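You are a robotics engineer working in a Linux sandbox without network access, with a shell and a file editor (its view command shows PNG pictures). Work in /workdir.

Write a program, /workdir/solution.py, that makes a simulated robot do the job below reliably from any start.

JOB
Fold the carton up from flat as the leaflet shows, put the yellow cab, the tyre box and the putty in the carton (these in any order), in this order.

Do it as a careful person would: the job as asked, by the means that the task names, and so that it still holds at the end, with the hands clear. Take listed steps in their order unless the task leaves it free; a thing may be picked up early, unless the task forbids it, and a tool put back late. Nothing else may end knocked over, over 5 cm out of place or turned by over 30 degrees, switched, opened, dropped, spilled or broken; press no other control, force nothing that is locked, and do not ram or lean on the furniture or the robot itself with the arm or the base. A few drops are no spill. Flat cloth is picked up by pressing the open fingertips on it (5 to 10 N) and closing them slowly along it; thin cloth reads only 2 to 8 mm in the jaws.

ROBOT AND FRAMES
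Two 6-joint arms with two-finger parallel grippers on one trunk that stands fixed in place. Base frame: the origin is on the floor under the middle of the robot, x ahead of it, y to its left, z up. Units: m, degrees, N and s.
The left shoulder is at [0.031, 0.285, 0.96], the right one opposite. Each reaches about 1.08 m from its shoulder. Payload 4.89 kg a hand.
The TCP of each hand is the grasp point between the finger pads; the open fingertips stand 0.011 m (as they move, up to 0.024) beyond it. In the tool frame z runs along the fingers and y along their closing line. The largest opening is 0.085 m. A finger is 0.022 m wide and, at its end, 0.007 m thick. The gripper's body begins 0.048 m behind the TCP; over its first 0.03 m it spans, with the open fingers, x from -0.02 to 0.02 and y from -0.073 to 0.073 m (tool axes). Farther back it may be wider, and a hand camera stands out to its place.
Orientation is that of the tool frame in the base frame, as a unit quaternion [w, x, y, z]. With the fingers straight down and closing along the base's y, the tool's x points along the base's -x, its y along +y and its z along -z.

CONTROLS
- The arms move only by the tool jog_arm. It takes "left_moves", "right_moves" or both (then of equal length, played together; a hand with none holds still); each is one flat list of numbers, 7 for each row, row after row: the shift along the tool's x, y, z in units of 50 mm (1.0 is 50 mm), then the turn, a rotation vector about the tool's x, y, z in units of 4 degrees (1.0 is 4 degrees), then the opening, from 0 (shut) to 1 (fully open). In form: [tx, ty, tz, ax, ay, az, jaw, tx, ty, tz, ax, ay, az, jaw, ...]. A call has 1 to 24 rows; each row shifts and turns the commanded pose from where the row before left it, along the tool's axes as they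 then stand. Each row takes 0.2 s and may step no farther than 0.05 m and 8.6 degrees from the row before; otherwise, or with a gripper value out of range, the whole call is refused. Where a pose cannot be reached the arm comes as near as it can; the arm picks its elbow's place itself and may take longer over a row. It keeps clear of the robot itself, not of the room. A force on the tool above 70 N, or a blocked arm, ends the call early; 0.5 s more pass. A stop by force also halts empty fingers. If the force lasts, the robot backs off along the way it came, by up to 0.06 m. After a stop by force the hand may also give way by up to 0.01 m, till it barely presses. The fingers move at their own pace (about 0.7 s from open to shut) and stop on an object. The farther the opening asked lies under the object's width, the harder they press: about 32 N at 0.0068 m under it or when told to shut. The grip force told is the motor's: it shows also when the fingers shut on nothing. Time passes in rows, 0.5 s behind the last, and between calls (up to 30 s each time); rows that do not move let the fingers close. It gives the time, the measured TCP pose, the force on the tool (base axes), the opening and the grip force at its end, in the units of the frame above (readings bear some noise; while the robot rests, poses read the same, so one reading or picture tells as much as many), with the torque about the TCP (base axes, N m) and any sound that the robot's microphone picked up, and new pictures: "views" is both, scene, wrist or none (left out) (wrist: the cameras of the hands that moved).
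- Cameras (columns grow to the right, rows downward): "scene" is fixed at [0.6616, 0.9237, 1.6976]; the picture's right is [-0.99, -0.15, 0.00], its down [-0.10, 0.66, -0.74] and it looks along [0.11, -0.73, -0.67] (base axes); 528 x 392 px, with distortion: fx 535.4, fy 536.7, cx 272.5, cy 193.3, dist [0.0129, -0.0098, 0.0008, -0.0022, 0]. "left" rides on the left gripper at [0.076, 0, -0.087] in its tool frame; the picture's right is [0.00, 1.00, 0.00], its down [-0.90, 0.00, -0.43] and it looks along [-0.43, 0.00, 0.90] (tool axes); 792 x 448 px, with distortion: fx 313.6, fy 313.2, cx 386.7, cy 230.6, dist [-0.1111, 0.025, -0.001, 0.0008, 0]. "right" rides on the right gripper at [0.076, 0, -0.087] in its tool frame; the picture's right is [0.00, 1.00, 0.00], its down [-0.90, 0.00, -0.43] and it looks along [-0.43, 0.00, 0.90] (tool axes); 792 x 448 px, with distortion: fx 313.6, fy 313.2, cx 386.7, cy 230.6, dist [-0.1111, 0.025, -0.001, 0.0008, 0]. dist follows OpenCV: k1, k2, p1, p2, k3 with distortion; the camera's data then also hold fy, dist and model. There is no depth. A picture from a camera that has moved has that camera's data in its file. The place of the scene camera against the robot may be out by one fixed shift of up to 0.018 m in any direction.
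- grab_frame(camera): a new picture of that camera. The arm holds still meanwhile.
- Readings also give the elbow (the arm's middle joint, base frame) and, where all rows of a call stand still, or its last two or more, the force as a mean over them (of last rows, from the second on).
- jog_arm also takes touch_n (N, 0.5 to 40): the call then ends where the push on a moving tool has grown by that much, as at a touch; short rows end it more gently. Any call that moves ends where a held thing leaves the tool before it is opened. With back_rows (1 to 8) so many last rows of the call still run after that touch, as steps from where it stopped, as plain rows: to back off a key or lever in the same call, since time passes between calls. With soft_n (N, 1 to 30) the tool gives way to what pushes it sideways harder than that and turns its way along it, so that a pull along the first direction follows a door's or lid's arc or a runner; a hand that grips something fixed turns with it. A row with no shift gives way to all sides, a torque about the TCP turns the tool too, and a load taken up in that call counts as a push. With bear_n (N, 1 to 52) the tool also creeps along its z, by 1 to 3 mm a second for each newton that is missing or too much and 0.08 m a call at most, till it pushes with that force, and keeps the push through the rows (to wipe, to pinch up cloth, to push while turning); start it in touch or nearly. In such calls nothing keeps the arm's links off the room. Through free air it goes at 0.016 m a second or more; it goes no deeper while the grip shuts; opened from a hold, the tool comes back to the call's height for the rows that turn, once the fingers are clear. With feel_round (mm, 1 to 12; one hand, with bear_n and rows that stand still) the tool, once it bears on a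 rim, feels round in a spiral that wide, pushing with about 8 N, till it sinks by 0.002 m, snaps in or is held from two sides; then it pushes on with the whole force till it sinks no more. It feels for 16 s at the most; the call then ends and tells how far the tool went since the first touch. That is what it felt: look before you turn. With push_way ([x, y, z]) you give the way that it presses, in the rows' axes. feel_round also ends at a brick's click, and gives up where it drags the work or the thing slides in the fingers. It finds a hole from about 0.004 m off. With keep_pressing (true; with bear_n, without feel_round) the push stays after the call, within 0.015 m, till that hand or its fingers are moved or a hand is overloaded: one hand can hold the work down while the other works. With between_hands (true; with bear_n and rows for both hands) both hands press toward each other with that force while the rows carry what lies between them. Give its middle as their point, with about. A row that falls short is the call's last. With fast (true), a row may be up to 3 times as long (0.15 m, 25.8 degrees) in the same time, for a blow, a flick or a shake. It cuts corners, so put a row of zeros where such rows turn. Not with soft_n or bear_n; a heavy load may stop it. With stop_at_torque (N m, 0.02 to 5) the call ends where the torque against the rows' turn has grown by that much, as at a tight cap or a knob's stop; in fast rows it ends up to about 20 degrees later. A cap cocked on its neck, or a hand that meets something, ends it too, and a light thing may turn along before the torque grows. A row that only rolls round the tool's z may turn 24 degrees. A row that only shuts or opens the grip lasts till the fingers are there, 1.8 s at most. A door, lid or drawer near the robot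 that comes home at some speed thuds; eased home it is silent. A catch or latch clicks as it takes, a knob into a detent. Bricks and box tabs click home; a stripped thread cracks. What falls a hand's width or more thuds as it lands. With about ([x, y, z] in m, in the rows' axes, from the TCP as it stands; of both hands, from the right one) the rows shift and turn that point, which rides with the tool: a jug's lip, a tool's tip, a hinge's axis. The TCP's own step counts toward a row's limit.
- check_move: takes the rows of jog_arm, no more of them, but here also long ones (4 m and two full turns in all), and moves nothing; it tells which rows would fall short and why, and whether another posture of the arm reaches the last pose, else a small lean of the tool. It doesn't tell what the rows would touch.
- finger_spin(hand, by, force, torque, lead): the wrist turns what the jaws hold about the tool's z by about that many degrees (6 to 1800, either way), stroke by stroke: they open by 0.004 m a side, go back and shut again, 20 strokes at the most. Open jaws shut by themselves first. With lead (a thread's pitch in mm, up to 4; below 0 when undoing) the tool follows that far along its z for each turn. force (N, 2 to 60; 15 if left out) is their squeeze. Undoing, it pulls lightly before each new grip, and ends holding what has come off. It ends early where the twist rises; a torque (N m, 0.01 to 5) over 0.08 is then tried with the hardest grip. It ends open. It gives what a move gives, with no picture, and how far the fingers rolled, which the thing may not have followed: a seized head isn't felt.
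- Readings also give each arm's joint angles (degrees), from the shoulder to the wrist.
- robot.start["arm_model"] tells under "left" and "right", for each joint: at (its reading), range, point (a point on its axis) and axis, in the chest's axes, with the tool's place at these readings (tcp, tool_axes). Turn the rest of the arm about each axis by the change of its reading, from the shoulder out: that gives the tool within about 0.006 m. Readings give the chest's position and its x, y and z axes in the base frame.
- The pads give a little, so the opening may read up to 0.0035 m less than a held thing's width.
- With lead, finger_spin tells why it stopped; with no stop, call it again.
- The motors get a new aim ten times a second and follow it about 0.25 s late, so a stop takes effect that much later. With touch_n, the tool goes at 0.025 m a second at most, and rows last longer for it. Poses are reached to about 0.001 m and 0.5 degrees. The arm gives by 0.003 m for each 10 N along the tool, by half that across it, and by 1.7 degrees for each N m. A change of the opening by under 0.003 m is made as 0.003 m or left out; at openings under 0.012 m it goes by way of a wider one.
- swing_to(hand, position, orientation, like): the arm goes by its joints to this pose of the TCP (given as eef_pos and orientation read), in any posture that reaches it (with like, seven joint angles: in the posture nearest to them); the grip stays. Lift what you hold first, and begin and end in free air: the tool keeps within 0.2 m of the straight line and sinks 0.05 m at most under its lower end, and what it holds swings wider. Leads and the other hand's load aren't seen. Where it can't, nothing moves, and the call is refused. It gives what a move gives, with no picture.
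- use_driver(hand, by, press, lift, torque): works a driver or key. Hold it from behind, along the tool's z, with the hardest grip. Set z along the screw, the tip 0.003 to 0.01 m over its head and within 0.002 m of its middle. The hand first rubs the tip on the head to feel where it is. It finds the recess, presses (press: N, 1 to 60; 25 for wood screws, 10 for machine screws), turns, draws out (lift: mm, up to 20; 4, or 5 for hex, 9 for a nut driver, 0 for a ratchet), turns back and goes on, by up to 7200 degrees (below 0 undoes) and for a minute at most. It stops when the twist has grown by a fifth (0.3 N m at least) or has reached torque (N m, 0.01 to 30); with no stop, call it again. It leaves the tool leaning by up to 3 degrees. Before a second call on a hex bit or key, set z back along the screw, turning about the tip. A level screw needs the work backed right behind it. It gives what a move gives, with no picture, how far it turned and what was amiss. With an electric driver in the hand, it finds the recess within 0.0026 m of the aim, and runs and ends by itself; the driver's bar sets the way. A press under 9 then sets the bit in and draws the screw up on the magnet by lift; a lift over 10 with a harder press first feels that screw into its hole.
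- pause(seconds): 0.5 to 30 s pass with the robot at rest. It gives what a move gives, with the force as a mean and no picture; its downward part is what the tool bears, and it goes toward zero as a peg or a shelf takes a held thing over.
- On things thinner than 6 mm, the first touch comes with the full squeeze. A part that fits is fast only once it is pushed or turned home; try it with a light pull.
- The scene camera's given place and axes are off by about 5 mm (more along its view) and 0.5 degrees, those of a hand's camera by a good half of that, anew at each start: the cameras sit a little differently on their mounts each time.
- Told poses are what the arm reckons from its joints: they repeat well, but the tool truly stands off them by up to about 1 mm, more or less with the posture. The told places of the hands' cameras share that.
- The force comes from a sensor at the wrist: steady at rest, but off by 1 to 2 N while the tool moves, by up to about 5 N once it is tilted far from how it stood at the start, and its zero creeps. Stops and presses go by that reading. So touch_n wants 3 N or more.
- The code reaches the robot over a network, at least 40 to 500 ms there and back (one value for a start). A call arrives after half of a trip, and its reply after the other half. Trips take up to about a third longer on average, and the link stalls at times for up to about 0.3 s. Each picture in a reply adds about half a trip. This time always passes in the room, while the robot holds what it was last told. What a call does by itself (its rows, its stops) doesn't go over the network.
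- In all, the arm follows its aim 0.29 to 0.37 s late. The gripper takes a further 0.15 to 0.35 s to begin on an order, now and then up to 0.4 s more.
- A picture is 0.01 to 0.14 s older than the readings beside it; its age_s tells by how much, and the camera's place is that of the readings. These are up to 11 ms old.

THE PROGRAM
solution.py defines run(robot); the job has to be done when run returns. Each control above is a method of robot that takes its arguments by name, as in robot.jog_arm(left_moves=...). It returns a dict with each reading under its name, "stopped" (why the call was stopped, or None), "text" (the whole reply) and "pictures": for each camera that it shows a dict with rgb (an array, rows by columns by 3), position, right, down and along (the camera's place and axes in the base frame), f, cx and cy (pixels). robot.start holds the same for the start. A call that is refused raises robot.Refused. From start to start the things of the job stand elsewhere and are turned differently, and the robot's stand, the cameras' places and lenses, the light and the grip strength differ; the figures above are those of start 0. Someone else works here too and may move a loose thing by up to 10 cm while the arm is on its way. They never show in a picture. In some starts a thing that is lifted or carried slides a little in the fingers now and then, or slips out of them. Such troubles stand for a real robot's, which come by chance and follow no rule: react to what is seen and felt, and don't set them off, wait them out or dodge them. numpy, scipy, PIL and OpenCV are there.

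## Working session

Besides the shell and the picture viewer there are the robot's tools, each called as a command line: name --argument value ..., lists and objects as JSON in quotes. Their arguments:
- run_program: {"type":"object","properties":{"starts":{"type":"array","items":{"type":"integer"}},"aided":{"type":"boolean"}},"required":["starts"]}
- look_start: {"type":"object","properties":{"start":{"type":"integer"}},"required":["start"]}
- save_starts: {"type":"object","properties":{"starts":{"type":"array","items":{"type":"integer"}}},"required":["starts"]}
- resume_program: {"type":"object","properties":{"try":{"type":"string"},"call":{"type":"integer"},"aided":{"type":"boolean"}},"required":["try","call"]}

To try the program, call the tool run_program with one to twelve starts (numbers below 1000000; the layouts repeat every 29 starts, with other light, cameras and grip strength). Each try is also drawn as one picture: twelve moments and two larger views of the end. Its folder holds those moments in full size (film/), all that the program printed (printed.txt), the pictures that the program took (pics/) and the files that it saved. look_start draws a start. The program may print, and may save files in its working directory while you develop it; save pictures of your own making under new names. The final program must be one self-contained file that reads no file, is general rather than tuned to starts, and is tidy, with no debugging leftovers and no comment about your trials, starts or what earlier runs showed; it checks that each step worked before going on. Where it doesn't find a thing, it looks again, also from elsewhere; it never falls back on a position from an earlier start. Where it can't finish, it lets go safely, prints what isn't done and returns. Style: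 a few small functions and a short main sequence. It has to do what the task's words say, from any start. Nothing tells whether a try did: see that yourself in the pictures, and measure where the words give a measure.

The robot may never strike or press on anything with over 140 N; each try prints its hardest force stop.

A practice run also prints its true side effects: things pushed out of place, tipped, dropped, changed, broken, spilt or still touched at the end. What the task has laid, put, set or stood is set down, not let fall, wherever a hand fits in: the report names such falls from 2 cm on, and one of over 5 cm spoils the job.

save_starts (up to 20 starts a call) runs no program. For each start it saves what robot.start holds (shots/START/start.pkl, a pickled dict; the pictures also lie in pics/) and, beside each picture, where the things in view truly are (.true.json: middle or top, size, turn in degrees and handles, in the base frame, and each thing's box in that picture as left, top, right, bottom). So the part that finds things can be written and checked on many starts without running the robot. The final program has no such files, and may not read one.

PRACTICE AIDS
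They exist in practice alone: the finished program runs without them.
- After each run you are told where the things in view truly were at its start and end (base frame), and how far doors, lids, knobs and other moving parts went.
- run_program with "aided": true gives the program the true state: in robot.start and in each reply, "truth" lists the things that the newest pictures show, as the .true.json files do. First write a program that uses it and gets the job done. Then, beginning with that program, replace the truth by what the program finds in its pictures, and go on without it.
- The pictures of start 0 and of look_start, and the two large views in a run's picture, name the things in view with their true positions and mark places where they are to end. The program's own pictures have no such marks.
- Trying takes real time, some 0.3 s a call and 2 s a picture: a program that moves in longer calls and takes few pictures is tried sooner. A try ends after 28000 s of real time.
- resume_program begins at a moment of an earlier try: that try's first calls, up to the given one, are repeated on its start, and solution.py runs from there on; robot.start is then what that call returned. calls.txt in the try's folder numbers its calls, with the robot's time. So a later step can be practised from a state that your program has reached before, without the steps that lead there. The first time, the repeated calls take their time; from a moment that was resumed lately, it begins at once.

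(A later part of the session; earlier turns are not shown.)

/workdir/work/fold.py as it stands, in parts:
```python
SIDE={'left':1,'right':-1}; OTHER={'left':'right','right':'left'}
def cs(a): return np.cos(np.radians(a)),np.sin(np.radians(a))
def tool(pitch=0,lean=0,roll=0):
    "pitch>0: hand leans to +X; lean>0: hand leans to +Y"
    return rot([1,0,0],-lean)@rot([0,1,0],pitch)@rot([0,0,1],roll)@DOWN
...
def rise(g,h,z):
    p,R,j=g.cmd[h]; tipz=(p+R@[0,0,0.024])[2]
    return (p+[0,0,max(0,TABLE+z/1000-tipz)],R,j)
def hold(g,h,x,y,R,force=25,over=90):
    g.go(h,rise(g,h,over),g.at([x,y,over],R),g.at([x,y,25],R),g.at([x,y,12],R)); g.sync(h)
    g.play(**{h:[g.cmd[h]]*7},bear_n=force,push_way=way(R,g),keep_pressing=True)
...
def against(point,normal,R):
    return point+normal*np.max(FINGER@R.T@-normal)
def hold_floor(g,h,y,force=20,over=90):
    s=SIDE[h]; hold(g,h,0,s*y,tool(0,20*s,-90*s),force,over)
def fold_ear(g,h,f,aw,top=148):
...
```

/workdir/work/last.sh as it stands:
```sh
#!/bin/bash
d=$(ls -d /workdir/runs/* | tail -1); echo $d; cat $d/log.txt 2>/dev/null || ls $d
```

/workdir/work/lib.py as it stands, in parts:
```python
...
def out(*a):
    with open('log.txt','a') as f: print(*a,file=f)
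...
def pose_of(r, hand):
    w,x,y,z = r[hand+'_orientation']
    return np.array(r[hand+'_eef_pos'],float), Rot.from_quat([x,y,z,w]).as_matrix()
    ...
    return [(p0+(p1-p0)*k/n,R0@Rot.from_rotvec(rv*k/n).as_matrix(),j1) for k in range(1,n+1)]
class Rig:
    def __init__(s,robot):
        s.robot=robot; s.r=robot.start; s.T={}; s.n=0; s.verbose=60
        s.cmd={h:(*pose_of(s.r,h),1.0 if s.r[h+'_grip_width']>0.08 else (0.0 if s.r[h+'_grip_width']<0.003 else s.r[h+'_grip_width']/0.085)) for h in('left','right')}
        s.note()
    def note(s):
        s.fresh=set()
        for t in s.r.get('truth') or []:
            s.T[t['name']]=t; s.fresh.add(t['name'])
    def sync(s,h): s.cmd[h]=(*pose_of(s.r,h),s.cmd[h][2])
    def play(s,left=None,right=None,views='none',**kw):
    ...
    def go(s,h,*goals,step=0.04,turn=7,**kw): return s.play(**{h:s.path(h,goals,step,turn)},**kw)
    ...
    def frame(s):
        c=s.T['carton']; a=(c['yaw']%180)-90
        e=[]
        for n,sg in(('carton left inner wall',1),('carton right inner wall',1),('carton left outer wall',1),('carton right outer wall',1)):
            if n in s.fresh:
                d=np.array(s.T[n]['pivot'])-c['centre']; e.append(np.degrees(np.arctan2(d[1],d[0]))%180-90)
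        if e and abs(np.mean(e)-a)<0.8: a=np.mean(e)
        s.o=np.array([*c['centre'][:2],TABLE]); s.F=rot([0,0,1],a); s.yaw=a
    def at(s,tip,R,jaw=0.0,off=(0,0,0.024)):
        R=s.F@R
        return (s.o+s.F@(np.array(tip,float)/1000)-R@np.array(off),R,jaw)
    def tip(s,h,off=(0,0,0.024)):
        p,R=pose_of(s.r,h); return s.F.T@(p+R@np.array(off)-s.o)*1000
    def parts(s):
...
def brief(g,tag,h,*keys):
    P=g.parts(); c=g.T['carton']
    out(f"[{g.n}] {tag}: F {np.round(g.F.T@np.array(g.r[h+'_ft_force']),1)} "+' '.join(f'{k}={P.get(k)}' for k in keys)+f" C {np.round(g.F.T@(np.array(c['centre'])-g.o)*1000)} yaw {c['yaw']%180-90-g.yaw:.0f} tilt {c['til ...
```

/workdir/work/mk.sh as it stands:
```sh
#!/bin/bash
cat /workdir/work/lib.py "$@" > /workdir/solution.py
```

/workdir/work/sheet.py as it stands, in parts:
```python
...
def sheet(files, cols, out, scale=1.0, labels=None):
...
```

```bash
cd /workdir; ls; ls runs; ls runs/013_start9 runs/013_start9/film; cat work/geo.py work/top.py work/sheet.py; cat runs/013_start9/log.txt | tail -60
```

```text
pics
runs
shots
solution.py
start0
work
003_start0
004_start9
005_start9
006_start9
007_start9
008_start9
009_start9
010_start9
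011_start9
012_start9
013_start9
runs/013_start9:
calls.txt
film
film.png
log.txt
pics
printed.txt
solution.py

runs/013_start9/film:
00_0s.png
01_12s.png
02_33s.png
03_46s.png
04_66s.png
05_83s.png
06_98s.png
07_115s.png
08_140s.png
09_155s.png
10_188s.png
11_197s.png
import json,pickle,numpy as np,cv2
def truth(s):
    T={}
    for c in ['scene','left','right']:
        for t in json.load(open(f'/workdir/shots/{s}/pics/000_{c}.true.json'))['things']: T[t['name']]=t
    return T
def start(s): return pickle.load(open(f'/workdir/shots/{s}/start.pkl','rb'))
def project(cam,P):
    P=np.asarray(P,float)-np.asarray(cam['position'])
    z=P@np.asarray(cam['along']); x=P@np.asarray(cam['right'])/z; y=P@np.asarray(cam['down'])/z
    k1,k2,p1,p2,k3=cam['dist']; r2=x*x+y*y; g=1+k1*r2+k2*r2**2+k3*r2**3
    xd=x*g+2*p1*x*y+p2*(r2+2*x*x); yd=y*g+p1*(r2+2*y*y)+2*p2*x*y
    return np.stack([cam['f']*xd+cam['cx'],cam['fy']*yd+cam['cy']],-1)
def loadpic(path):
    cam=json.load(open(path+'.json')); cam['rgb']=cv2.imread(path+'.png')[...,::-1].copy(); return cam
from geo import *
from sheet import *
def topview(cam,x0=0.45,x1=1.3,y0=-0.55,y1=0.7,res=0.004,z=0.74):
    X,Y=np.meshgrid(np.arange(x1,x0,-res),np.arange(y1,y0,-res),indexing='ij')
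    P=np.stack([X,Y,X*0+z],-1); px=project(cam,P).astype(np.float32)
    return cv2.remap(cam['rgb'][...,::-1].copy(),px[...,0],px[...,1],cv2.INTER_LINEAR)
if __name__=='__main__':
    ims=[]
    for s in range(29):
        im=topview(start(s)['pictures']['scene'])
        for x in (0.6,0.7,1.0): cv2.line(im,(0,int((1.3-x)/0.004)),(400,int((1.3-x)/0.004)),(255,255,0),1)
        for y in (0,0.2): cv2.line(im,(int((0.7-y)/0.004),0),(int((0.7-y)/0.004),400),(255,255,0),1)
        ims.append(im)
    sheet(ims,6,'v.png')
import cv2, numpy as np, sys
def sheet(files, cols, out, scale=1.0, labels=None):
    ims=[]
    for i,f in enumerate(files):
        im=cv2.imread(f) if isinstance(f,str) else f
        im=cv2.resize(im,None,fx=scale,fy=scale,interpolation=cv2.INTER_AREA if scale<1 else cv2.INTER_CUBIC)
        cv2.putText(im,str(labels[i] if labels else i),(5,20),0,0.6,(0,0,255),2)
        ims.append(im)
    h=max(i.shape[0] for i in ims); w=max(i.shape[1] for i in ims)
    rows=(len(ims)+cols-1)//cols
    S=np.zeros((rows*h,cols*w,3),np.uint8)
    for i,im in enumerate(ims):
        r,c=divmod(i,cols); S[r*h:r*h+im.shape[0],c*w:c*w+im.shape[1]]=im
    cv2.imwrite(out,S)
[3] hold: F [-4.1 -1.6 19.4]  C [0. 0. 1.] yaw -0 tilt 0
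[5] ear: F [-0.5  0.5  0.1] eLF=143.0 wF=73.6 C [ 1. -0.  1.] yaw -0 tilt 0
[6] held: F [-0.4  0.1 -0.1] eLF=142.9 wF=73.4 C [ 1. -0.  1.] yaw -0 tilt 0
[8] free: F [-1.   0.1 -0.8] eLF=83.6 wF=71.5 C [ 1. -0.  1.] yaw -0 tilt 0
[10] ear: F [-1.6  2.2  1. ] eLB=141.5 wB=75.7 C [ 1. -0.  1.] yaw -0 tilt 0
[11] held: F [-1.5  1.8  1. ] eLB=141.0 wB=75.4 C [ 1. -0.  1.] yaw -0 tilt 0
[13] free: F [-0.6  0.9  0.2] eLB=82.3 wB=73.1 C [ 1. -0.  1.] yaw -0 tilt 0
[16] end t=146.1 | L tip [ 41.7 131.9  95. ] F [-0.7  0.9  0.2] w 0.0 | R tip [ -0.7 -34.3  89.7] F [ 1.6 -0.1 -0.2] w 0.0
      C [0. 0. 1.] yaw -0 tilt 0 L1=0 L2=0 L3=-0 R1=0 R2=0 eLB=82 eLF=84 eRB=-1 eRF=-0 wB=73 wF=72
[19] hold: F [-5.8  0.7 19.1]  C [0. 0. 1.] yaw -0 tilt 0
[21] ear: F [ 1.  -0.9  0.6] eRF=141.3 wF=74.2 C [ 1. -0.  1.] yaw -0 tilt 0
[22] held: F [ 1.  -0.4  0.5] eRF=141.3 wF=74.1 C [ 1. -0.  1.] yaw -0 tilt 0
[24] free: F [ 0.6 -0.3  0.3] eRF=82.6 wF=72.1 C [ 1. -0.  1.] yaw -0 tilt 0
[26] ear: F [-0.7 -0.4  0.9] eRB=140.3 wB=75.8 C [ 1. -0.  1.] yaw -0 tilt 0
[27] held: F [-0.4 -0.3  0.7] eRB=140.0 wB=75.5 C [ 1. -0.  1.] yaw -0 tilt 0
[29] free: F [ 0.4  0.2 -0.1] eRB=81.8 wB=73.7 C [ 1. -0.  1.] yaw -0 tilt 0
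[32] end t=196.1 | L tip [ 0.2 34.3 90.2] F [-1.2  0.3  0.2] w 0.0 | R tip [  41.9 -131.5   94.7] F [0.  0.2 0.2] w 0.0
      C [ 1. -0.  1.] yaw -0 tilt 0 L1=0 L2=0 R1=0 R2=0 R3=-0 eLB=82 eLF=84 eRB=82 eRF=83 wB=74 wF=72
```

View /workdir/runs/013_start9/film.png

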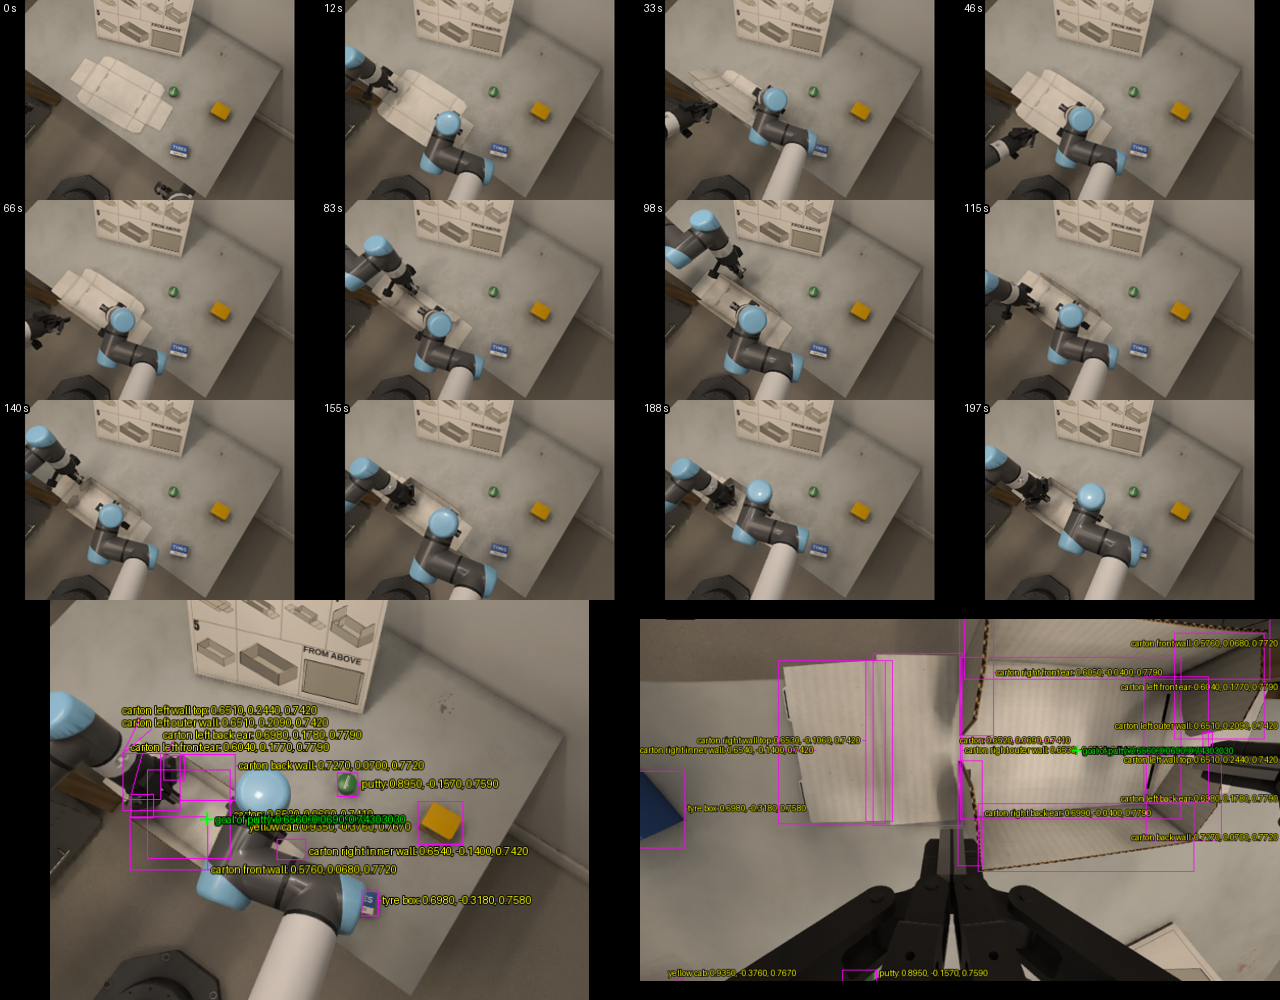

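```bash
cd /workdir; ls runs/013_start9/pics; cat runs/012_start9/solution.py | sed -n '/^def run/,$p'; cat runs/012_start9/log.txt; cat runs/013_start9/printed.txt | head -30
```

```text
051_left.json
051_left.png
051_right.json
051_right.png
051_scene.json
051_scene.png
072_left.json
072_left.png
072_right.json
072_right.png
072_scene.json
072_scene.png
092_left.json
092_left.png
092_right.json
092_right.png
092_scene.json
092_scene.png
def run(robot):
    g=Rig(robot); g.frame()
    for k in range(3):
        T=np.array([0.645,0.07])
        if abs(g.o[0]-T[0])<0.005 and abs(g.yaw)<1.5: break
        drag(g,g.o[:2]+(T-g.o[:2])*1.05,0); g.frame(); out('dragged',g.o,g.yaw,g.r['clock'])
    preset_back(g); g.frame()
    hold(g,'right',8,-45,tool(0,-25),30,60); brief(g,'hold','right'); g.frame()
    fold_wall(g,-1,-10)
    let_go(g,'right',20); g.frame(); hold(g,'right',-8,-45,tool(0,-25),30,20); brief(g,'hold','right'); g.frame()
    fold_wall(g,1,24)
    let_go(g,'right'); g.play(left=[g.cmd['left']],right=[g.cmd['right']],views='both'); g.log('end','left','right')
dragged [0.657 0.067 0.74 ] 1.6768216683981727 9.6
dragged [0.647 0.069 0.74 ] 0.5045421520134212 16.1
[10] hold back: F [-5.9 -2.3 23.7] wB=-0.0 C [0. 1. 2.] yaw 0 tilt 0
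[13] V: F [-2.3 -1.3 -1.9] wB=58.3 wF=4.6 C [33.  1. 59.] yaw -1 tilt 59
[14] V down: F [-0.8 -1.1 -0.6] wB=25.6 wF=1.3 C [ 8.  1. 31.] yaw -1 tilt 26
[16] V free: F [ 1.2 -0.   0.3] wB=25.2 wF=1.0 C [ 2. -0.  1.] yaw 0 tilt 0
[18] hold: F [-7.2 -2.3 30. ]  C [ 1. -0.  1.] yaw -0 tilt 0
[20] wall: F [-5.8 -0.2  1.6] wF=133.3 wB=25.2 eLF=-0.1 eLB=0.0 C [ 2. -0.  1.] yaw -1 tilt 0
[21] held: F [-5.  -0.6  1.6] wF=133.5 wB=25.2 eLF=-0.1 eLB=0.0 C [ 2. -0.  1.] yaw -1 tilt 0
[23] free: F [-1.1 -0.9 -1.1] wF=77.6 wB=25.2 eLF=-0.1 eLB=0.0 C [ 2. -0.  1.] yaw -1 tilt 0
[27] hold: F [-6.9 -2.3 29.8]  C [0. 0. 1.] yaw -0 tilt 0
[30] wall: F [4.3 0.3 3.3] wF=77.6 wB=135.3 eLF=-0.1 eLB=-1.4 C [0. 0. 1.] yaw -0 tilt 0
[31] held: F [ 4.2 -0.2  2.4] wF=77.6 wB=135.9 eLF=-0.1 eLB=-2.8 C [0. 0. 1.] yaw -0 tilt 0
[33] free: F [-0.8  0.2  0.5] wF=77.6 wB=79.2 eLF=-0.1 eLB=-1.2 C [0. 0. 1.] yaw -0 tilt 0
[36] end t=98.2 | L tip [106.2  49.8  91.1] F [-1.1  0.3  0.5] w 0.0 | R tip [ -6.9 -44.8  89.5] F [ 1.1 -0.2  0.1] w 0.0
      C [0. 0. 1.] yaw -0 tilt 0 L1=0 L2=0 R1=0 R2=0 R3=-0 eLB=-1 eLF=-0 eRB=-1 eRF=-0 wB=79 wF=78
```

```bash
cd /workdir/work; python -c "
from sheet import *
d='/workdir/runs/013_start9/pics/'
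sheet([d+'072_left.png',d+'072_right.png',d+'092_left.png',d+'092_right.png'],2,'v.png',1.0)
"; ls /workdir/pics /workdir/work
```

```text
/workdir/pics:

/workdir/work:
e1.py
fold.py
geo.py
l.png
last.sh
lib.py
mk.sh
rect.png
s1.png
s2.png
sheet.py
top.py
v.png
```

View /workdir/work/v.png

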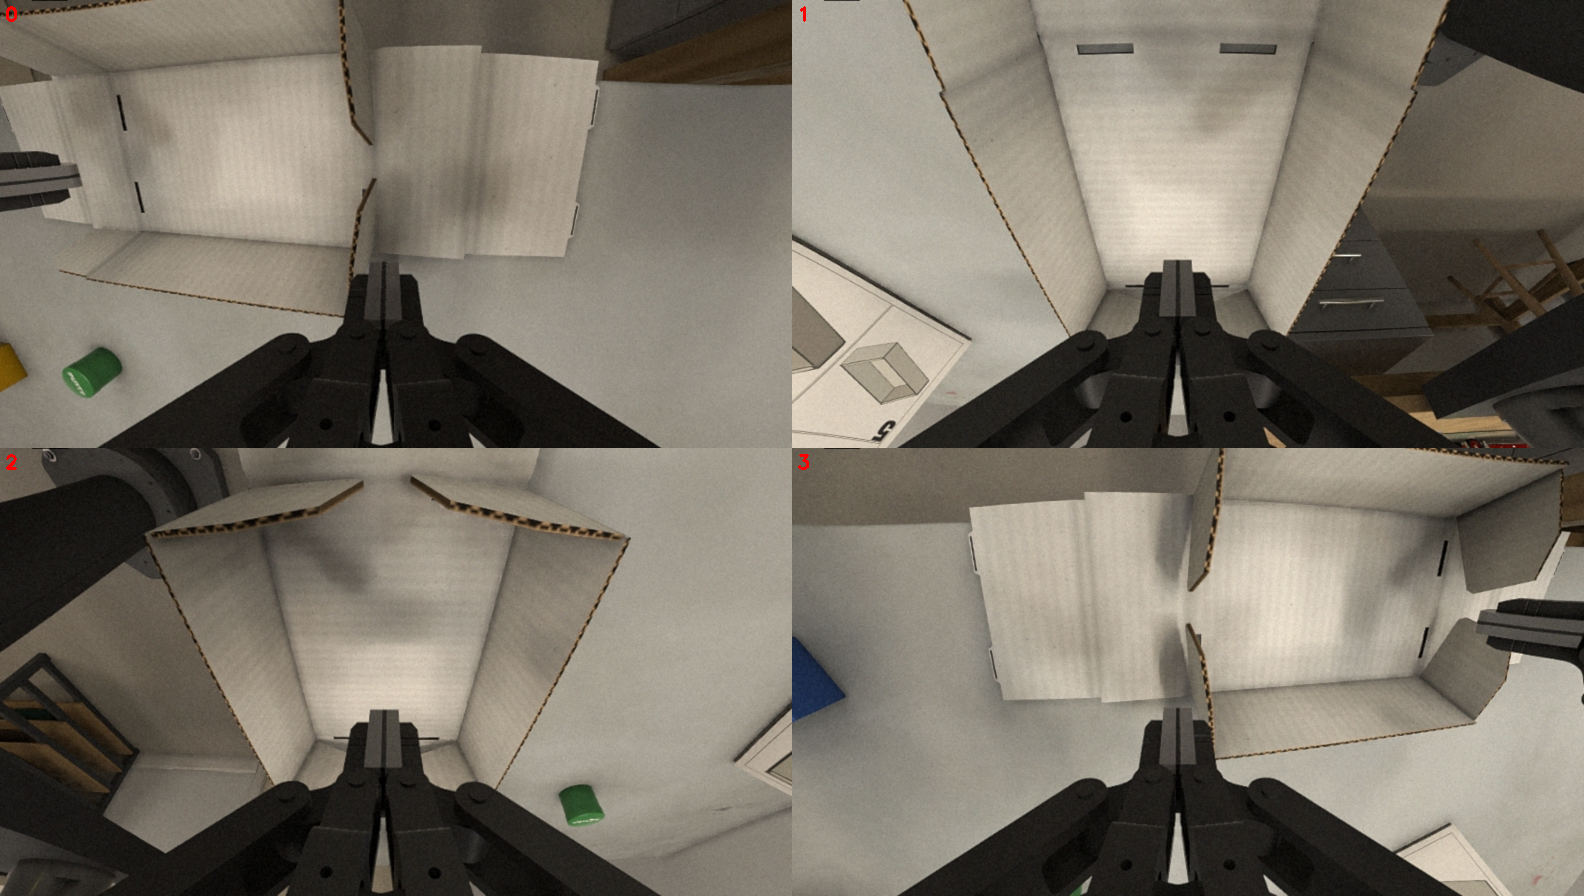

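```bash
cd /workdir/work; cat >> fold.py <<'EOF'
def reach_of(w): return (11+np.sqrt(57.15**2-(w/2-4.9)**2)-43.0-0.9*(1-w/85))/1000
def chain(s,a,al,be,r):
    "point on the outer face of the inner wall r from its crease, and that face's normal"
    def d(t): c,sn=cs(t); return np.array([0,s*c,sn])
    p=np.array([0,s*108.2,1.5])+63.1*d(a)+6.9*d(a+al)+r*d(a+al+be); n=d(a+al+be-90)
    return p+1.5*n,n
def elog(g,h,tag):
    k=h[0].upper(); brief(g,tag+f' tip {np.round(g.tip(h),0)} w {g.r[h+"_grip_width"]*1000:.1f}',h,k+'1',k+'2',k+'3','e'+k+'F','e'+k+'B','wF','wB')
    ex=[l for l in g.r['text'].split('\n') if 'sound' in l or 'click' in l]
    if ex: out('   ',ex)
def lift_end(g,h):
    s=SIDE[h]; R=tool(-45,10*s)
    def P(a,x,R=R,r=40):
        p,n=chain(s,a,0,0,r); p[0]=x
        return p,n
    def Q(a):
        p,n=chain(s,a,0,0,38); c,sn=cs(a)
        hook=np.interp(a,[0,15],[7,16])
        p[0]=-62; p=p+n*(15.5*abs(c)+10*abs(sn))
        z=R@[0,0,1]; t=(hook-7.8)/z[0]
        return g.at(p+z*t,R)
    p,Rr,j=Q(-3)
    g.go(h,rise(g,h,100),(p+[-0.03,0,0.11],Rr,j),(p+[-0.03,0,0],Rr,j)); g.sync(h); g.go(h,(p,Rr,j),step=0.01); elog(g,h,'under')
    g.play(**{h:[Q(a) for a in np.linspace(0,40,10)]},views='wrist'); elog(g,h,'40')
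    g.play(**{h:[Q(a) for a in np.linspace(44,85,10)]},views='both'); elog(g,h,'85')
EOF
cat > e1.py <<'EOF'
def run(robot):
    g=Rig(robot); g.frame()
    h='right'; o=OTHER[h]; s=SIDE[h]
    hold_floor(g,o,35); brief(g,'hold',o); g.frame()
    lift_end(g,h)
    R=tool(0,8*s)
    def P(a,phi,r): 
        p,n=chain(s,a,phi/2,phi/2,r); return g.at(against(p,n,R),R)
    g.go(h,P(85,0,42),step=0.01,turn=4,views='wrist'); elog(g,h,'centre')
    g.play(**{h:[P(a,0,42) for a in (88,91,93)]}); elog(g,h,'up')
    for p0 in (0,30,60):
        g.play(**{h:[P(93,f,42-f*0.07) for f in np.linspace(p0+5,p0+30,6)]},left=[g.cmd['left']] if 0 else None,views='none'); elog(g,h,f'phi {p0+30}')
        pic=robot.grab_frame(camera=o)
    robot.grab_frame(camera=h)
EOF
./mk.sh fold.py e1.py; tail -3 /workdir/runs/013_start9/calls.txt
```

```text
66 193.5 s jog_arm
67 194.9 s jog_arm
68 196.1 s jog_arm
```

resume_program --try "013_start9" --call 68 --aided true

```text
start 9: the program ran to its end; ended at 227 s after 15 calls; force stops 0; side effects: spares is still touched; spares right inner is still touched; picture: runs/014_start9/film.png
truly, at the start (base frame, m): carton middle [0.761, 0.04, 0.741], turned -85.0 degrees; yellow cab middle [0.935, -0.376, 0.767], turned 93.0 degrees; carton inside top [0.765, 0.04, 0.743], turned -85.0 degrees; tyre box middle [0.698, -0.318, 0.758], turned -69.0 degrees; putty middle [0.895, -0.157, 0.759], turned 13.0 degrees; carton left front ear middle [0.653, 0.166, 0.741], turned to 0.0 degrees (shut 90.0, open 0.0); carton front wall middle [0.663, 0.031, 0.741], turned to 0.0 degrees (shut 90.0, open 0.0); carton right front ear middle [0.676, -0.103, 0.741], turned to 0.0 degrees (shut 90.0, open 0.0); carton right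 inner wall middle [0.778, -0.169, 0.741], turned to 0.0 degrees (shut 90.0, open 0.0); carton left wall top middle [0.747, 0.214, 0.741], turned to 0.0 degrees (shut 90.0, open 0.0); carton left outer wall middle [0.749, 0.179, 0.741], turned to 0.0 degrees (shut 90.0, open 0.0); carton left inner wall middle [0.744, 0.248, 0.741], turned to 0.0 degrees (shut 90.0, open 0.0); carton right wall top middle [0.775, -0.135, 0.741], turned to 0.0 degrees (shut 90.0, open 0.0); carton right outer wall middle [0.772, -0.1, 0.741], turned to 0.0 degrees (shut 90.0, open 0.0)
truly, at the end (base frame, m): carton middle [0.684, 0.08, 0.741], turned -64.0 degrees; yellow cab middle [0.935, -0.376, 0.767], turned 93.0 degrees; carton inside top [0.688, 0.082, 0.743], turned -64.0 degrees; tyre box middle [0.698, -0.318, 0.758], turned -69.0 degrees; putty middle [0.895, -0.157, 0.759], turned 13.0 degrees; carton right inner wall middle [0.714, 0.02, 0.811], turned to 49.0 degrees (shut 90.0, open 0.0); carton right front ear middle [0.684, -0.028, 0.779], turned to 106.9 degrees (shut 90.0, open 0.0); carton left front ear middle [0.593, 0.156, 0.78], turned to 83.2 degrees (shut 90.0, open 0.0); carton front wall middle [0.616, 0.046, 0.772], turned to 71.7 degrees (shut 90.0, open 0.0); carton right wall top middle [0.729, -0.009, 0.807], turned to 32.7 degrees (shut 90.0, open 0.0); carton left back ear middle [0.678, 0.199, 0.779], turned to 81.9 degrees (shut 90.0, open 0.0); carton back wall middle [0.753, 0.114, 0.772], turned to 71.8 degrees (shut 90.0, open 0.0); carton left outer wall middle [0.622, 0.205, 0.742], turned to 0.0 degrees (shut 90.0, open 0.0); carton right outer wall middle [0.731, -0.014, 0.773], turned to 95.4 degrees (shut 90.0, open 0.0); carton right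 back ear middle [0.771, 0.016, 0.779], turned to 106.9 degrees (shut 90.0, open 0.0); carton left wall top middle [0.606, 0.237, 0.742], turned to 0.1 degrees (shut 90.0, open 0.0)
truly, parts that move: carton left front ear turns from 90 (shut) to 0 (open) degrees: 0 at the start, -0.1 to 143 on the way, 83.2 at the end; carton front wall turns from 90 (shut) to 0 (open) degrees: 0 at the start, 0 to 77.6 on the way, 71.7 at the end; carton right front ear turns from 90 (shut) to 0 (open) degrees: 0 at the start, -0.1 to 141.3 on the way, 106.9 at the end; carton right inner wall turns from 90 (shut) to 0 (open) degrees: 0 at the start, 0 to 49 on the way, 49 at the end; carton left wall top turns from 90 (shut) to 0 (open) degrees: 0 at the start, 0 to 0.1 on the way, 0.1 at the end; carton left outer wall turns from 90 (shut) to 0 (open) degrees: 0 at the start, 0 to 0 on the way, 0 at the end; carton left inner wall turns from 90 (shut) to 0 (open) degrees: 0 at the start, 0 to 0 on the way, -0 at the end; carton right wall top turns from 90 (shut) to 0 (open) degrees: 0 at the start, 0 to 40.7 on the way, 32.7 at the end
```

```bash
cd /workdir/work; ./last.sh; ls /workdir/runs/014_start9/pics; python -c "
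from sheet import *
import glob
f=sorted(glob.glob('/workdir/runs/014_start9/pics/*.png'))[-9:]
sheet(f,3,'v.png',0.66,[x[-13:] for x in f])
"
```

```text
/workdir/runs/014_start9
[2] hold: F [-6.6  0.8 19.4]  C [0. 0. 1.] yaw -0 tilt 0
[4] under tip [ -63. -215.  -21.] w 0.0: F [1.5 0.1 1.9] R1=0.0 R2=0.1 R3=-0.0 eRF=82.6 eRB=81.8 wF=72.1 wB=73.7 C [0. 0. 1.] yaw -1 tilt 0
[5] 40 tip [ -54. -203.   47.] w 0.0: F [ 1.7 -0.8  0.2] R1=30.9 R2=5.6 R3=4.6 eRF=82.6 eRB=81.8 wF=72.1 wB=73.7 C [ 3. -0.  1.] yaw 1 tilt 0
[6] 85 tip [ -55. -130.  100.] w 0.0: F [ 0.8 -1.4  0.6] R1=78.5 R2=5.7 R3=4.7 eRF=85.4 eRB=85.7 wF=72.1 wB=73.7 C [4. 1. 1.] yaw 2 tilt 0
[7] centre tip [  -0. -132.  112.] w 0.0: F [-2.3 -1.5  1. ] R1=80.9 R2=4.4 R3=3.8 eRF=86.3 eRB=86.5 wF=72.1 wB=73.7 C [25.  7.  1.] yaw 19 tilt 0
[8] up tip [  -1. -115.  114.] w 0.0: F [-4.7 -3.   1.5] R1=89.8 R2=4.5 R3=3.7 eRF=89.6 eRB=89.6 wF=72.1 wB=73.7 C [27.  8.  1.] yaw 21 tilt 0
[9] phi 30 tip [ -2. -88. 109.] w 0.0: F [-6.6 -4.8  3.2] R1=95.8 R2=14.3 R3=12.2 eRF=108.3 eRB=109.6 wF=72.1 wB=73.2 C [31. 11.  1.] yaw 24 tilt 0
[10] phi 60 tip [ -1. -69.  92.] w 0.0: F [-1.  -1.4  2.4] R1=95.9 R2=40.7 R3=13.5 eRF=108.7 eRB=108.7 wF=71.5 wB=71.9 C [32. 11.  1.] yaw 25 tilt 0
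[11] phi 90 tip [ -0. -64.  72.] w 0.0: F [-1.3 -1.4  4.9] R1=95.4 R2=32.7 R3=48.4 eRF=106.7 eRB=106.8 wF=71.6 wB=71.7 C [32. 11.  1.] yaw 25 tilt 0
095_left.json
095_left.png
095_right.json
095_right.png
095_scene.json
095_scene.png
100_right.json
100_right.png
102_right.json
102_right.png
102_scene.json
102_scene.png
103_right.json
103_right.png
106_left.json
106_left.png
108_left.json
108_left.png
111_left.json
111_left.png
112_right.json
112_right.png
```

View /workdir/work/v.png

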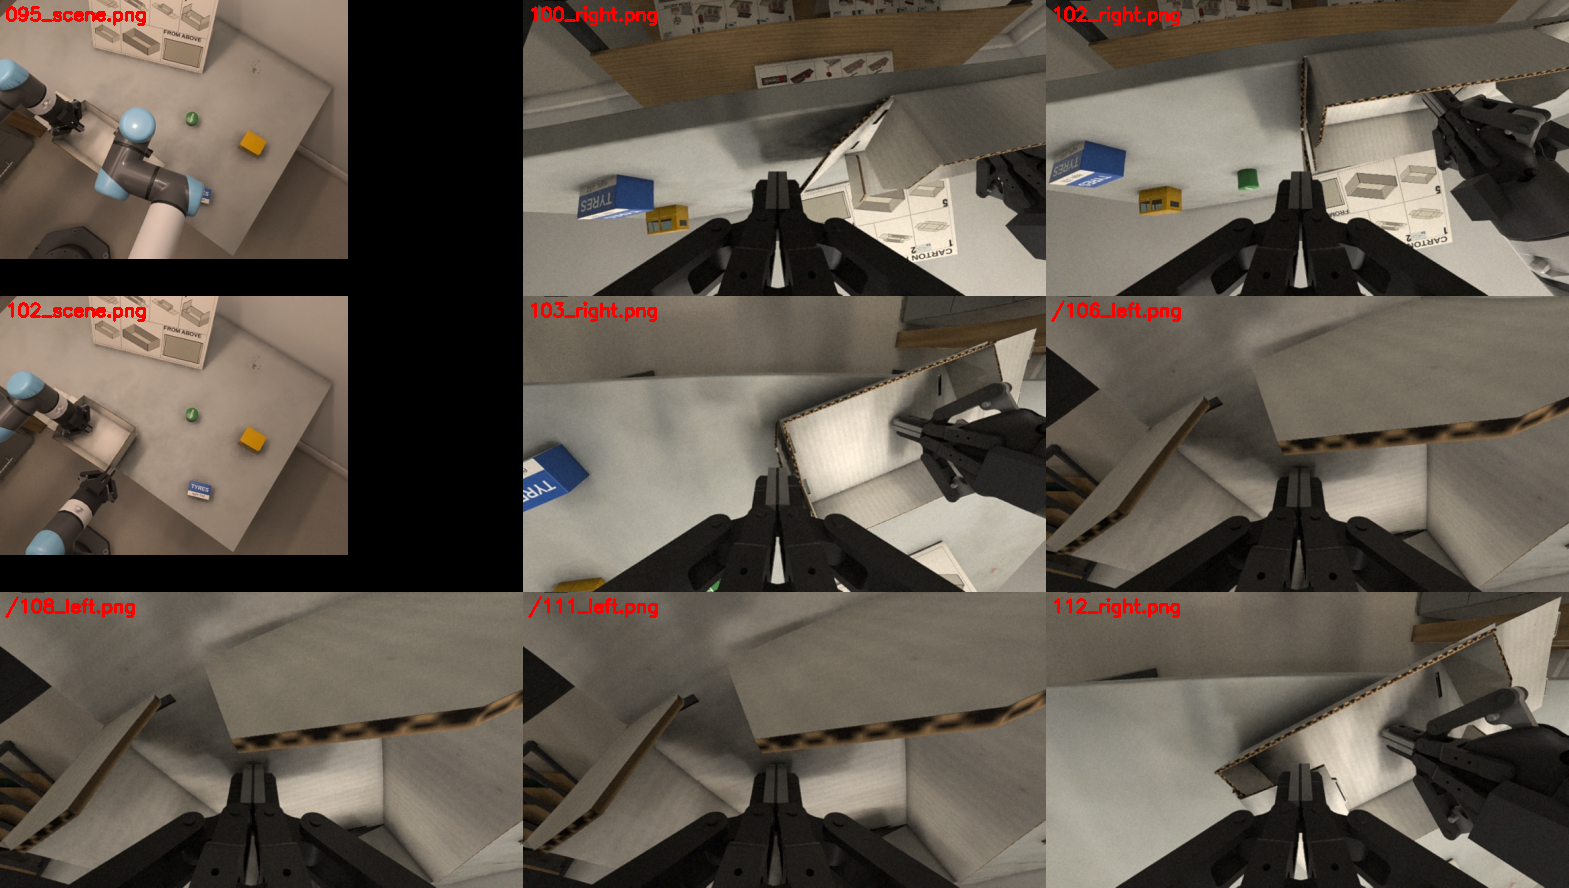

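```bash
cd /workdir/work; python - <<'EOF'
s=open('lib.py').read()
s=s.replace("""    def at(s,tip,R,jaw=0.0,off=(0,0,0.024)):
        R=s.F@R
        return (s.o+s.F@(np.array(tip,float)/1000)-R@np.array(off),R,jaw)
    def tip(s,h,off=(0,0,0.024)):
        p,R=pose_of(s.r,h); return s.F.T@(p+R@np.array(off)-s.o)*1000""","""    def at(s,tip,R,w=0.0):
        R=s.F@R
        return (s.o+s.F@(np.array(tip,float)/1000)-R[:,2]*reach_of(w),R,w/85)
    def tip(s,h):
        p,R=pose_of(s.r,h); return s.F.T@(p+R[:,2]*reach_of(1000*s.r[h+'_grip_width'])-s.o)*1000""")
s=s.replace("class Rig:","def reach_of(w): return (11+np.sqrt(57.15**2-(w/2-4.9)**2)-43.0-0.9*(1-w/85))/1000\nclass Rig:")
open('lib.py','w').write(s)
s=open('fold.py').read()
s=s.replace("""def hold(g,h,x,y,R,force=25,over=90):
    g.go(h,rise(g,h,over),g.at([x,y,over],R),g.at([x,y,25],R),g.at([x,y,12],R)); g.sync(h)""","""def hold(g,h,x,y,R,force=25,over=90,w=0):
    g.go(h,rise(g,h,over),g.at([x,y,over],R,w),g.at([x,y,25],R,w),g.at([x,y,12],R,w)); g.sync(h)""")
s=s.replace("""def hold_floor(g,h,y,force=20,over=90):
    s=SIDE[h]; hold(g,h,0,s*y,tool(0,20*s,-90*s),force,over)""","""def hold_floor(g,h,y,force=20,over=90,w=0):
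    s=SIDE[h]; hold(g,h,0,s*y,tool(0,20*s,-90*s),force,over,w)""")
s=s.replace("def reach_of(w): return (11+np.sqrt(57.15**2-(w/2-4.9)**2)-43.0-0.9*(1-w/85))/1000\n","")
s=s[:s.index("def lift_end")]+'''def lift_end(g,h,top=80):
    s=SIDE[h]; R=tool(-45,10*s)
    def Q(a):
        p,n=chain(s,a,0,0,38); c,sn=cs(a)
        hook=np.interp(a,[0,15],[7,14])
        p[0]=-62; p=p+n*(15.5*abs(c)+10*abs(sn))
        z=R@[0,0,1]; t=(hook-7.8)/z[0]
        return g.at(p+z*t,R)
    p,Rr,j=Q(-3)
    g.go(h,rise(g,h,100),(p+[-0.03,0,0.11],Rr,j),(p+[-0.03,0,0],Rr,j)); g.sync(h); g.go(h,(p,Rr,j),step=0.01); elog(g,h,'under')
    g.play(**{h:[Q(a) for a in np.linspace(0,top,18)]+[Q(top)]*6}); elog(g,h,'top')
    g.play(**{h:[Q(a) for a in np.linspace(top,20,7)]}); elog(g,h,'back')
    p,Rr,j=g.cmd[h]; g.go(h,(p+[-0.03,0,0],Rr,j)); elog(g,h,'free')
def raise_end(g,h,a0=25):
    s=SIDE[h]
    def P(a,phi,r,lean):
        R=tool(0,lean*s); p,n=chain(s,a,phi/2,phi/2,r); return g.at(against(p,n,R),R)
    p,R,j=P(a0,0,50,35); away=g.F@[0,s*0.03,0]
    g.go(h,(g.cmd[h][0]+away+[0,0,0.03],*g.cmd[h][1:]),(p+away+[0,0,0.01],R,j),(p,R,j)); g.sync(h); elog(g,h,'behind')
    g.play(**{h:[P(a,0,np.interp(a,[30,70],[50,42]),np.interp(a,[45,90],[35,8])) for a in np.linspace(a0+4,90,16)]}); elog(g,h,'up')
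    for p0 in (0,30,60):
        g.play(**{h:[P(np.interp(f,[0,20,60,90],[90,94,88,86]),f,42-f*0.07,np.interp(f,[0,60],[8,0])) for f in np.linspace(p0+5,p0+30,6)]}); elog(g,h,f'phi {p0+30}')
'''
open('fold.py','w').write(s)
EOF
cat > e1.py <<'EOF'
def run(robot):
    g=Rig(robot); g.frame()
    h='right'; o=OTHER[h]; s=SIDE[h]
    hold_floor(g,o,35,30,w=60); brief(g,'hold',o); g.frame()
    lift_end(g,h); g.frame()
    raise_end(g,h)
    robot.grab_frame(camera=h); robot.grab_frame(camera=o)
EOF
./mk.sh fold.py e1.py
```

```text
(no output)
```

resume_program --try "013_start9" --call 68 --aided true

```text
start 9: the program ran to its end; ended at 232 s after 14 calls; force stops 0; side effects: spares is still touched; spares right inner is still touched; picture: runs/015_start9/film.png
truly, at the start (base frame, m): carton middle [0.761, 0.04, 0.741], turned -85.0 degrees; yellow cab middle [0.935, -0.376, 0.767], turned 93.0 degrees; carton inside top [0.765, 0.04, 0.743], turned -85.0 degrees; tyre box middle [0.698, -0.318, 0.758], turned -69.0 degrees; putty middle [0.895, -0.157, 0.759], turned 13.0 degrees; carton left front ear middle [0.653, 0.166, 0.741], turned to 0.0 degrees (shut 90.0, open 0.0); carton front wall middle [0.663, 0.031, 0.741], turned to 0.0 degrees (shut 90.0, open 0.0); carton right front ear middle [0.676, -0.103, 0.741], turned to 0.0 degrees (shut 90.0, open 0.0); carton right inner wall middle [0.778, -0.169, 0.741], turned to 0.0 degrees (shut 90.0, open 0.0); carton left wall top middle [0.747, 0.214, 0.741], turned to 0.0 degrees (shut 90.0, open 0.0); carton left outer wall middle [0.749, 0.179, 0.741], turned to 0.0 degrees (shut 90.0, open 0.0); carton left inner wall middle [0.744, 0.248, 0.741], turned to 0.0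 degrees (shut 90.0, open 0.0); carton right wall top middle [0.775, -0.135, 0.741], turned to 0.0 degrees (shut 90.0, open 0.0); carton right outer wall middle [0.772, -0.1, 0.741], turned to 0.0 degrees (shut 90.0, open 0.0)
truly, at the end (base frame, m): carton middle [0.653, 0.069, 0.741], turned -89.0 degrees; yellow cab middle [0.935, -0.376, 0.767], turned 93.0 degrees; carton inside top [0.657, 0.069, 0.743], turned -89.0 degrees; tyre box middle [0.698, -0.318, 0.758], turned -69.0 degrees; putty middle [0.895, -0.157, 0.759], turned 13.0 degrees; carton right inner wall middle [0.653, 0.0, 0.817], turned to 34.0 degrees (shut 90.0, open 0.0); carton right wall top middle [0.654, -0.033, 0.807], turned to 38.4 degrees (shut 90.0, open 0.0); carton right outer wall middle [0.654, -0.037, 0.773], turned to 93.6 degrees (shut 90.0, open 0.0); carton right back ear middle [0.701, -0.029, 0.779], turned to 102.3 degrees (shut 90.0, open 0.0); carton right front ear middle [0.606, -0.03, 0.779], turned to 102.3 degrees (shut 90.0, open 0.0); carton left back ear middle [0.698, 0.179, 0.779], turned to 82.3 degrees (shut 90.0, open 0.0); carton left front ear middle [0.604, 0.177, 0.779], turned to 83.6 degrees (shut 90.0, open 0.0); carton back wall middle [0.728, 0.07, 0.772], turned to 73.5 degrees (shut 90.0, open 0.0); carton front wall middle [0.576, 0.068, 0.772], turned to 71.9 degrees (shut 90.0, open 0.0); carton left outer wall middle [0.651, 0.209, 0.742], turned to 0.0 degrees (shut 90.0, open 0.0); carton left wall top middle [0.651, 0.244, 0.742], turned to 0.1 degrees (shut 90.0, open 0.0)
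truly, parts that move: carton left front ear turns from 90 (shut) to 0 (open) degrees: 0 at the start, 0 to 83.6 on the way, 83.6 at the end; carton front wall turns from 90 (shut) to 0 (open) degrees: 0 at the start, 0 to 72.1 on the way, 71.9 at the end; carton right front ear turns from 90 (shut) to 0 (open) degrees: 0 at the start, 0 to 105.7 on the way, 102.3 at the end; carton right inner wall turns from 90 (shut) to 0 (open) degrees: 0 at the start, 0 to 34 on the way, 34 at the end; carton left wall top turns from 90 (shut) to 0 (open) degrees: 0 at the start, 0 to 0.1 on the way, 0.1 at the end; carton left outer wall turns from 90 (shut) to 0 (open) degrees: 0 at the start, 0 to 0 on the way, 0 at the end; carton left inner wall turns from 90 (shut) to 0 (open) degrees: 0 at the start, 0 to 0 on the way, 0 at the end; carton right wall top turns from 90 (shut) to 0 (open) degrees: 0 at the start, 0 to 38.5 on the way, 38.4 at the end
```

```bash
cd /workdir/work; cat > pics.sh <<'EOF'
#!/bin/bash
# pics.sh N cols scale : last N pictures of the last run
d=$(ls -d /workdir/runs/* | tail -1)
cd /workdir/work; python -c "
from sheet import *
import glob
f=sorted(glob.glob('$d/pics/*.png'))[-$1:]
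sheet(f,$2,'v.png',$3,[x.split('/')[-1] for x in f])
"
EOF
chmod +x pics.sh; ./last.sh; ./pics.sh 2 2 1.0
```

```text
/workdir/runs/015_start9
[2] hold: F [-4.6 -0.7 29.1]  C [0. 0. 1.] yaw -0 tilt 0
[4] under tip [ -63. -216.  -21.] w 0.0: F [ 1.6 -0.2  1.8] R1=0.0 R2=0.1 R3=-0.0 eRF=82.6 eRB=81.8 wF=72.1 wB=73.7 C [0. 0. 1.] yaw -0 tilt 0
[5] top tip [ -55. -140.   99.] w 0.0: F [ 1.4 -1.1  1.8] R1=75.3 R2=5.6 R3=4.6 eRF=84.2 eRB=84.6 wF=72.1 wB=73.7 C [ 1. -0.  1.] yaw 1 tilt 0
[6] back tip [ -55. -215.   13.] w 0.0: F [ 1.3 -0.1  1.8] R1=38.1 R2=1.3 R3=1.4 eRF=82.6 eRB=81.8 wF=72.1 wB=73.7 C [ 1. -0.  1.] yaw 1 tilt 0
[7] free tip [ -85. -215.   14.] w 0.0: F [ 1.7 -0.2  1.4] R1=38.1 R2=1.3 R3=1.4 eRF=82.6 eRB=81.8 wF=72.1 wB=73.7 C [ 1. -0.  1.] yaw 1 tilt 0
[8] behind tip [   0. -228.   29.] w 0.0: F [ 1.5 -0.2  0.9] R1=38.1 R2=1.3 R3=1.4 eRF=82.6 eRB=81.8 wF=72.1 wB=73.7 C [0. 0. 1.] yaw 0 tilt 0
[9] up tip [  -0. -122.  114.] w 0.0: F [ 0.2 -1.   0.2] R1=84.2 R2=5.4 R3=4.6 eRF=87.5 eRB=87.6 wF=72.1 wB=73.7 C [0. 0. 1.] yaw 0 tilt 0
[10] phi 30 tip [ -1. -88. 109.] w 0.0: F [-0.6 -1.1  1.8] R1=93.4 R2=13.1 R3=11.6 eRF=100.5 eRB=101.5 wF=72.1 wB=73.7 C [0. 0. 1.] yaw 0 tilt 0
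[11] phi 60 tip [ -0. -78.  97.] w 0.0: F [-0.4 -0.6  3.1] R1=94.9 R2=25.0 R3=13.8 eRF=105.7 eRB=107.1 wF=72.1 wB=73.7 C [0. 0. 1.] yaw 0 tilt 0
[12] phi 90 tip [ -0. -72.  77.] w 0.0: F [-1.   1.1  5.9] R1=94.1 R2=38.5 R3=32.5 eRF=103.2 eRB=104.0 wF=71.9 wB=73.6 C [0. 0. 1.] yaw 0 tilt 0
```

View /workdir/work/v.png

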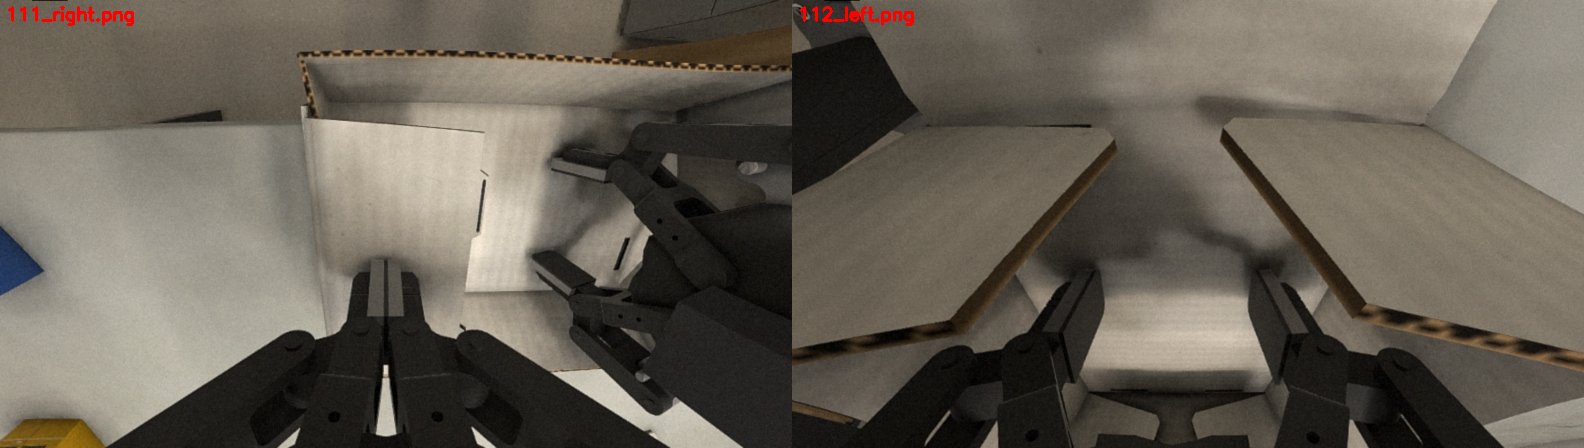

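```bash
cd /workdir/work; tail -4 /workdir/runs/015_start9/calls.txt; cat > e1.py <<'EOF'
def run(robot):
    g=Rig(robot); g.frame()
    h='right'; o=OTHER[h]; s=SIDE[h]; R=tool()
    def P(u,z,w): return g.at([0,s*(u+w/2),z],R,w)
    g.play(**{h:[P(72,77,w) for w in (5,10,10,15,20,20,25,30,30,35,40,42,42)]}); elog(g,h,'open')
    for z in (69,61,53,45,37,30):
        g.play(**{h:[P(72,z+4,42),P(72,z,42)]},views='wrist' if z in(53,30) else 'none'); elog(g,h,f'z {z}')
    for w in (36,30,24,18,14,10):
        u=np.interp(w,[10,42],[110,114])-w
        g.play(**{h:[P(u,30,w)]*3},views='wrist' if w in(24,10) else 'none'); elog(g,h,f'w {w}'); out('    grip',g.r[h+'_gripper_force'])
    out(g.r['text'][:1500])
EOF
./mk.sh fold.py e1.py
```

```text
79 228.7 s jog_arm
80 230.9 s jog_arm
81 231.3 s grab_frame
82 231.8 s grab_frame
```

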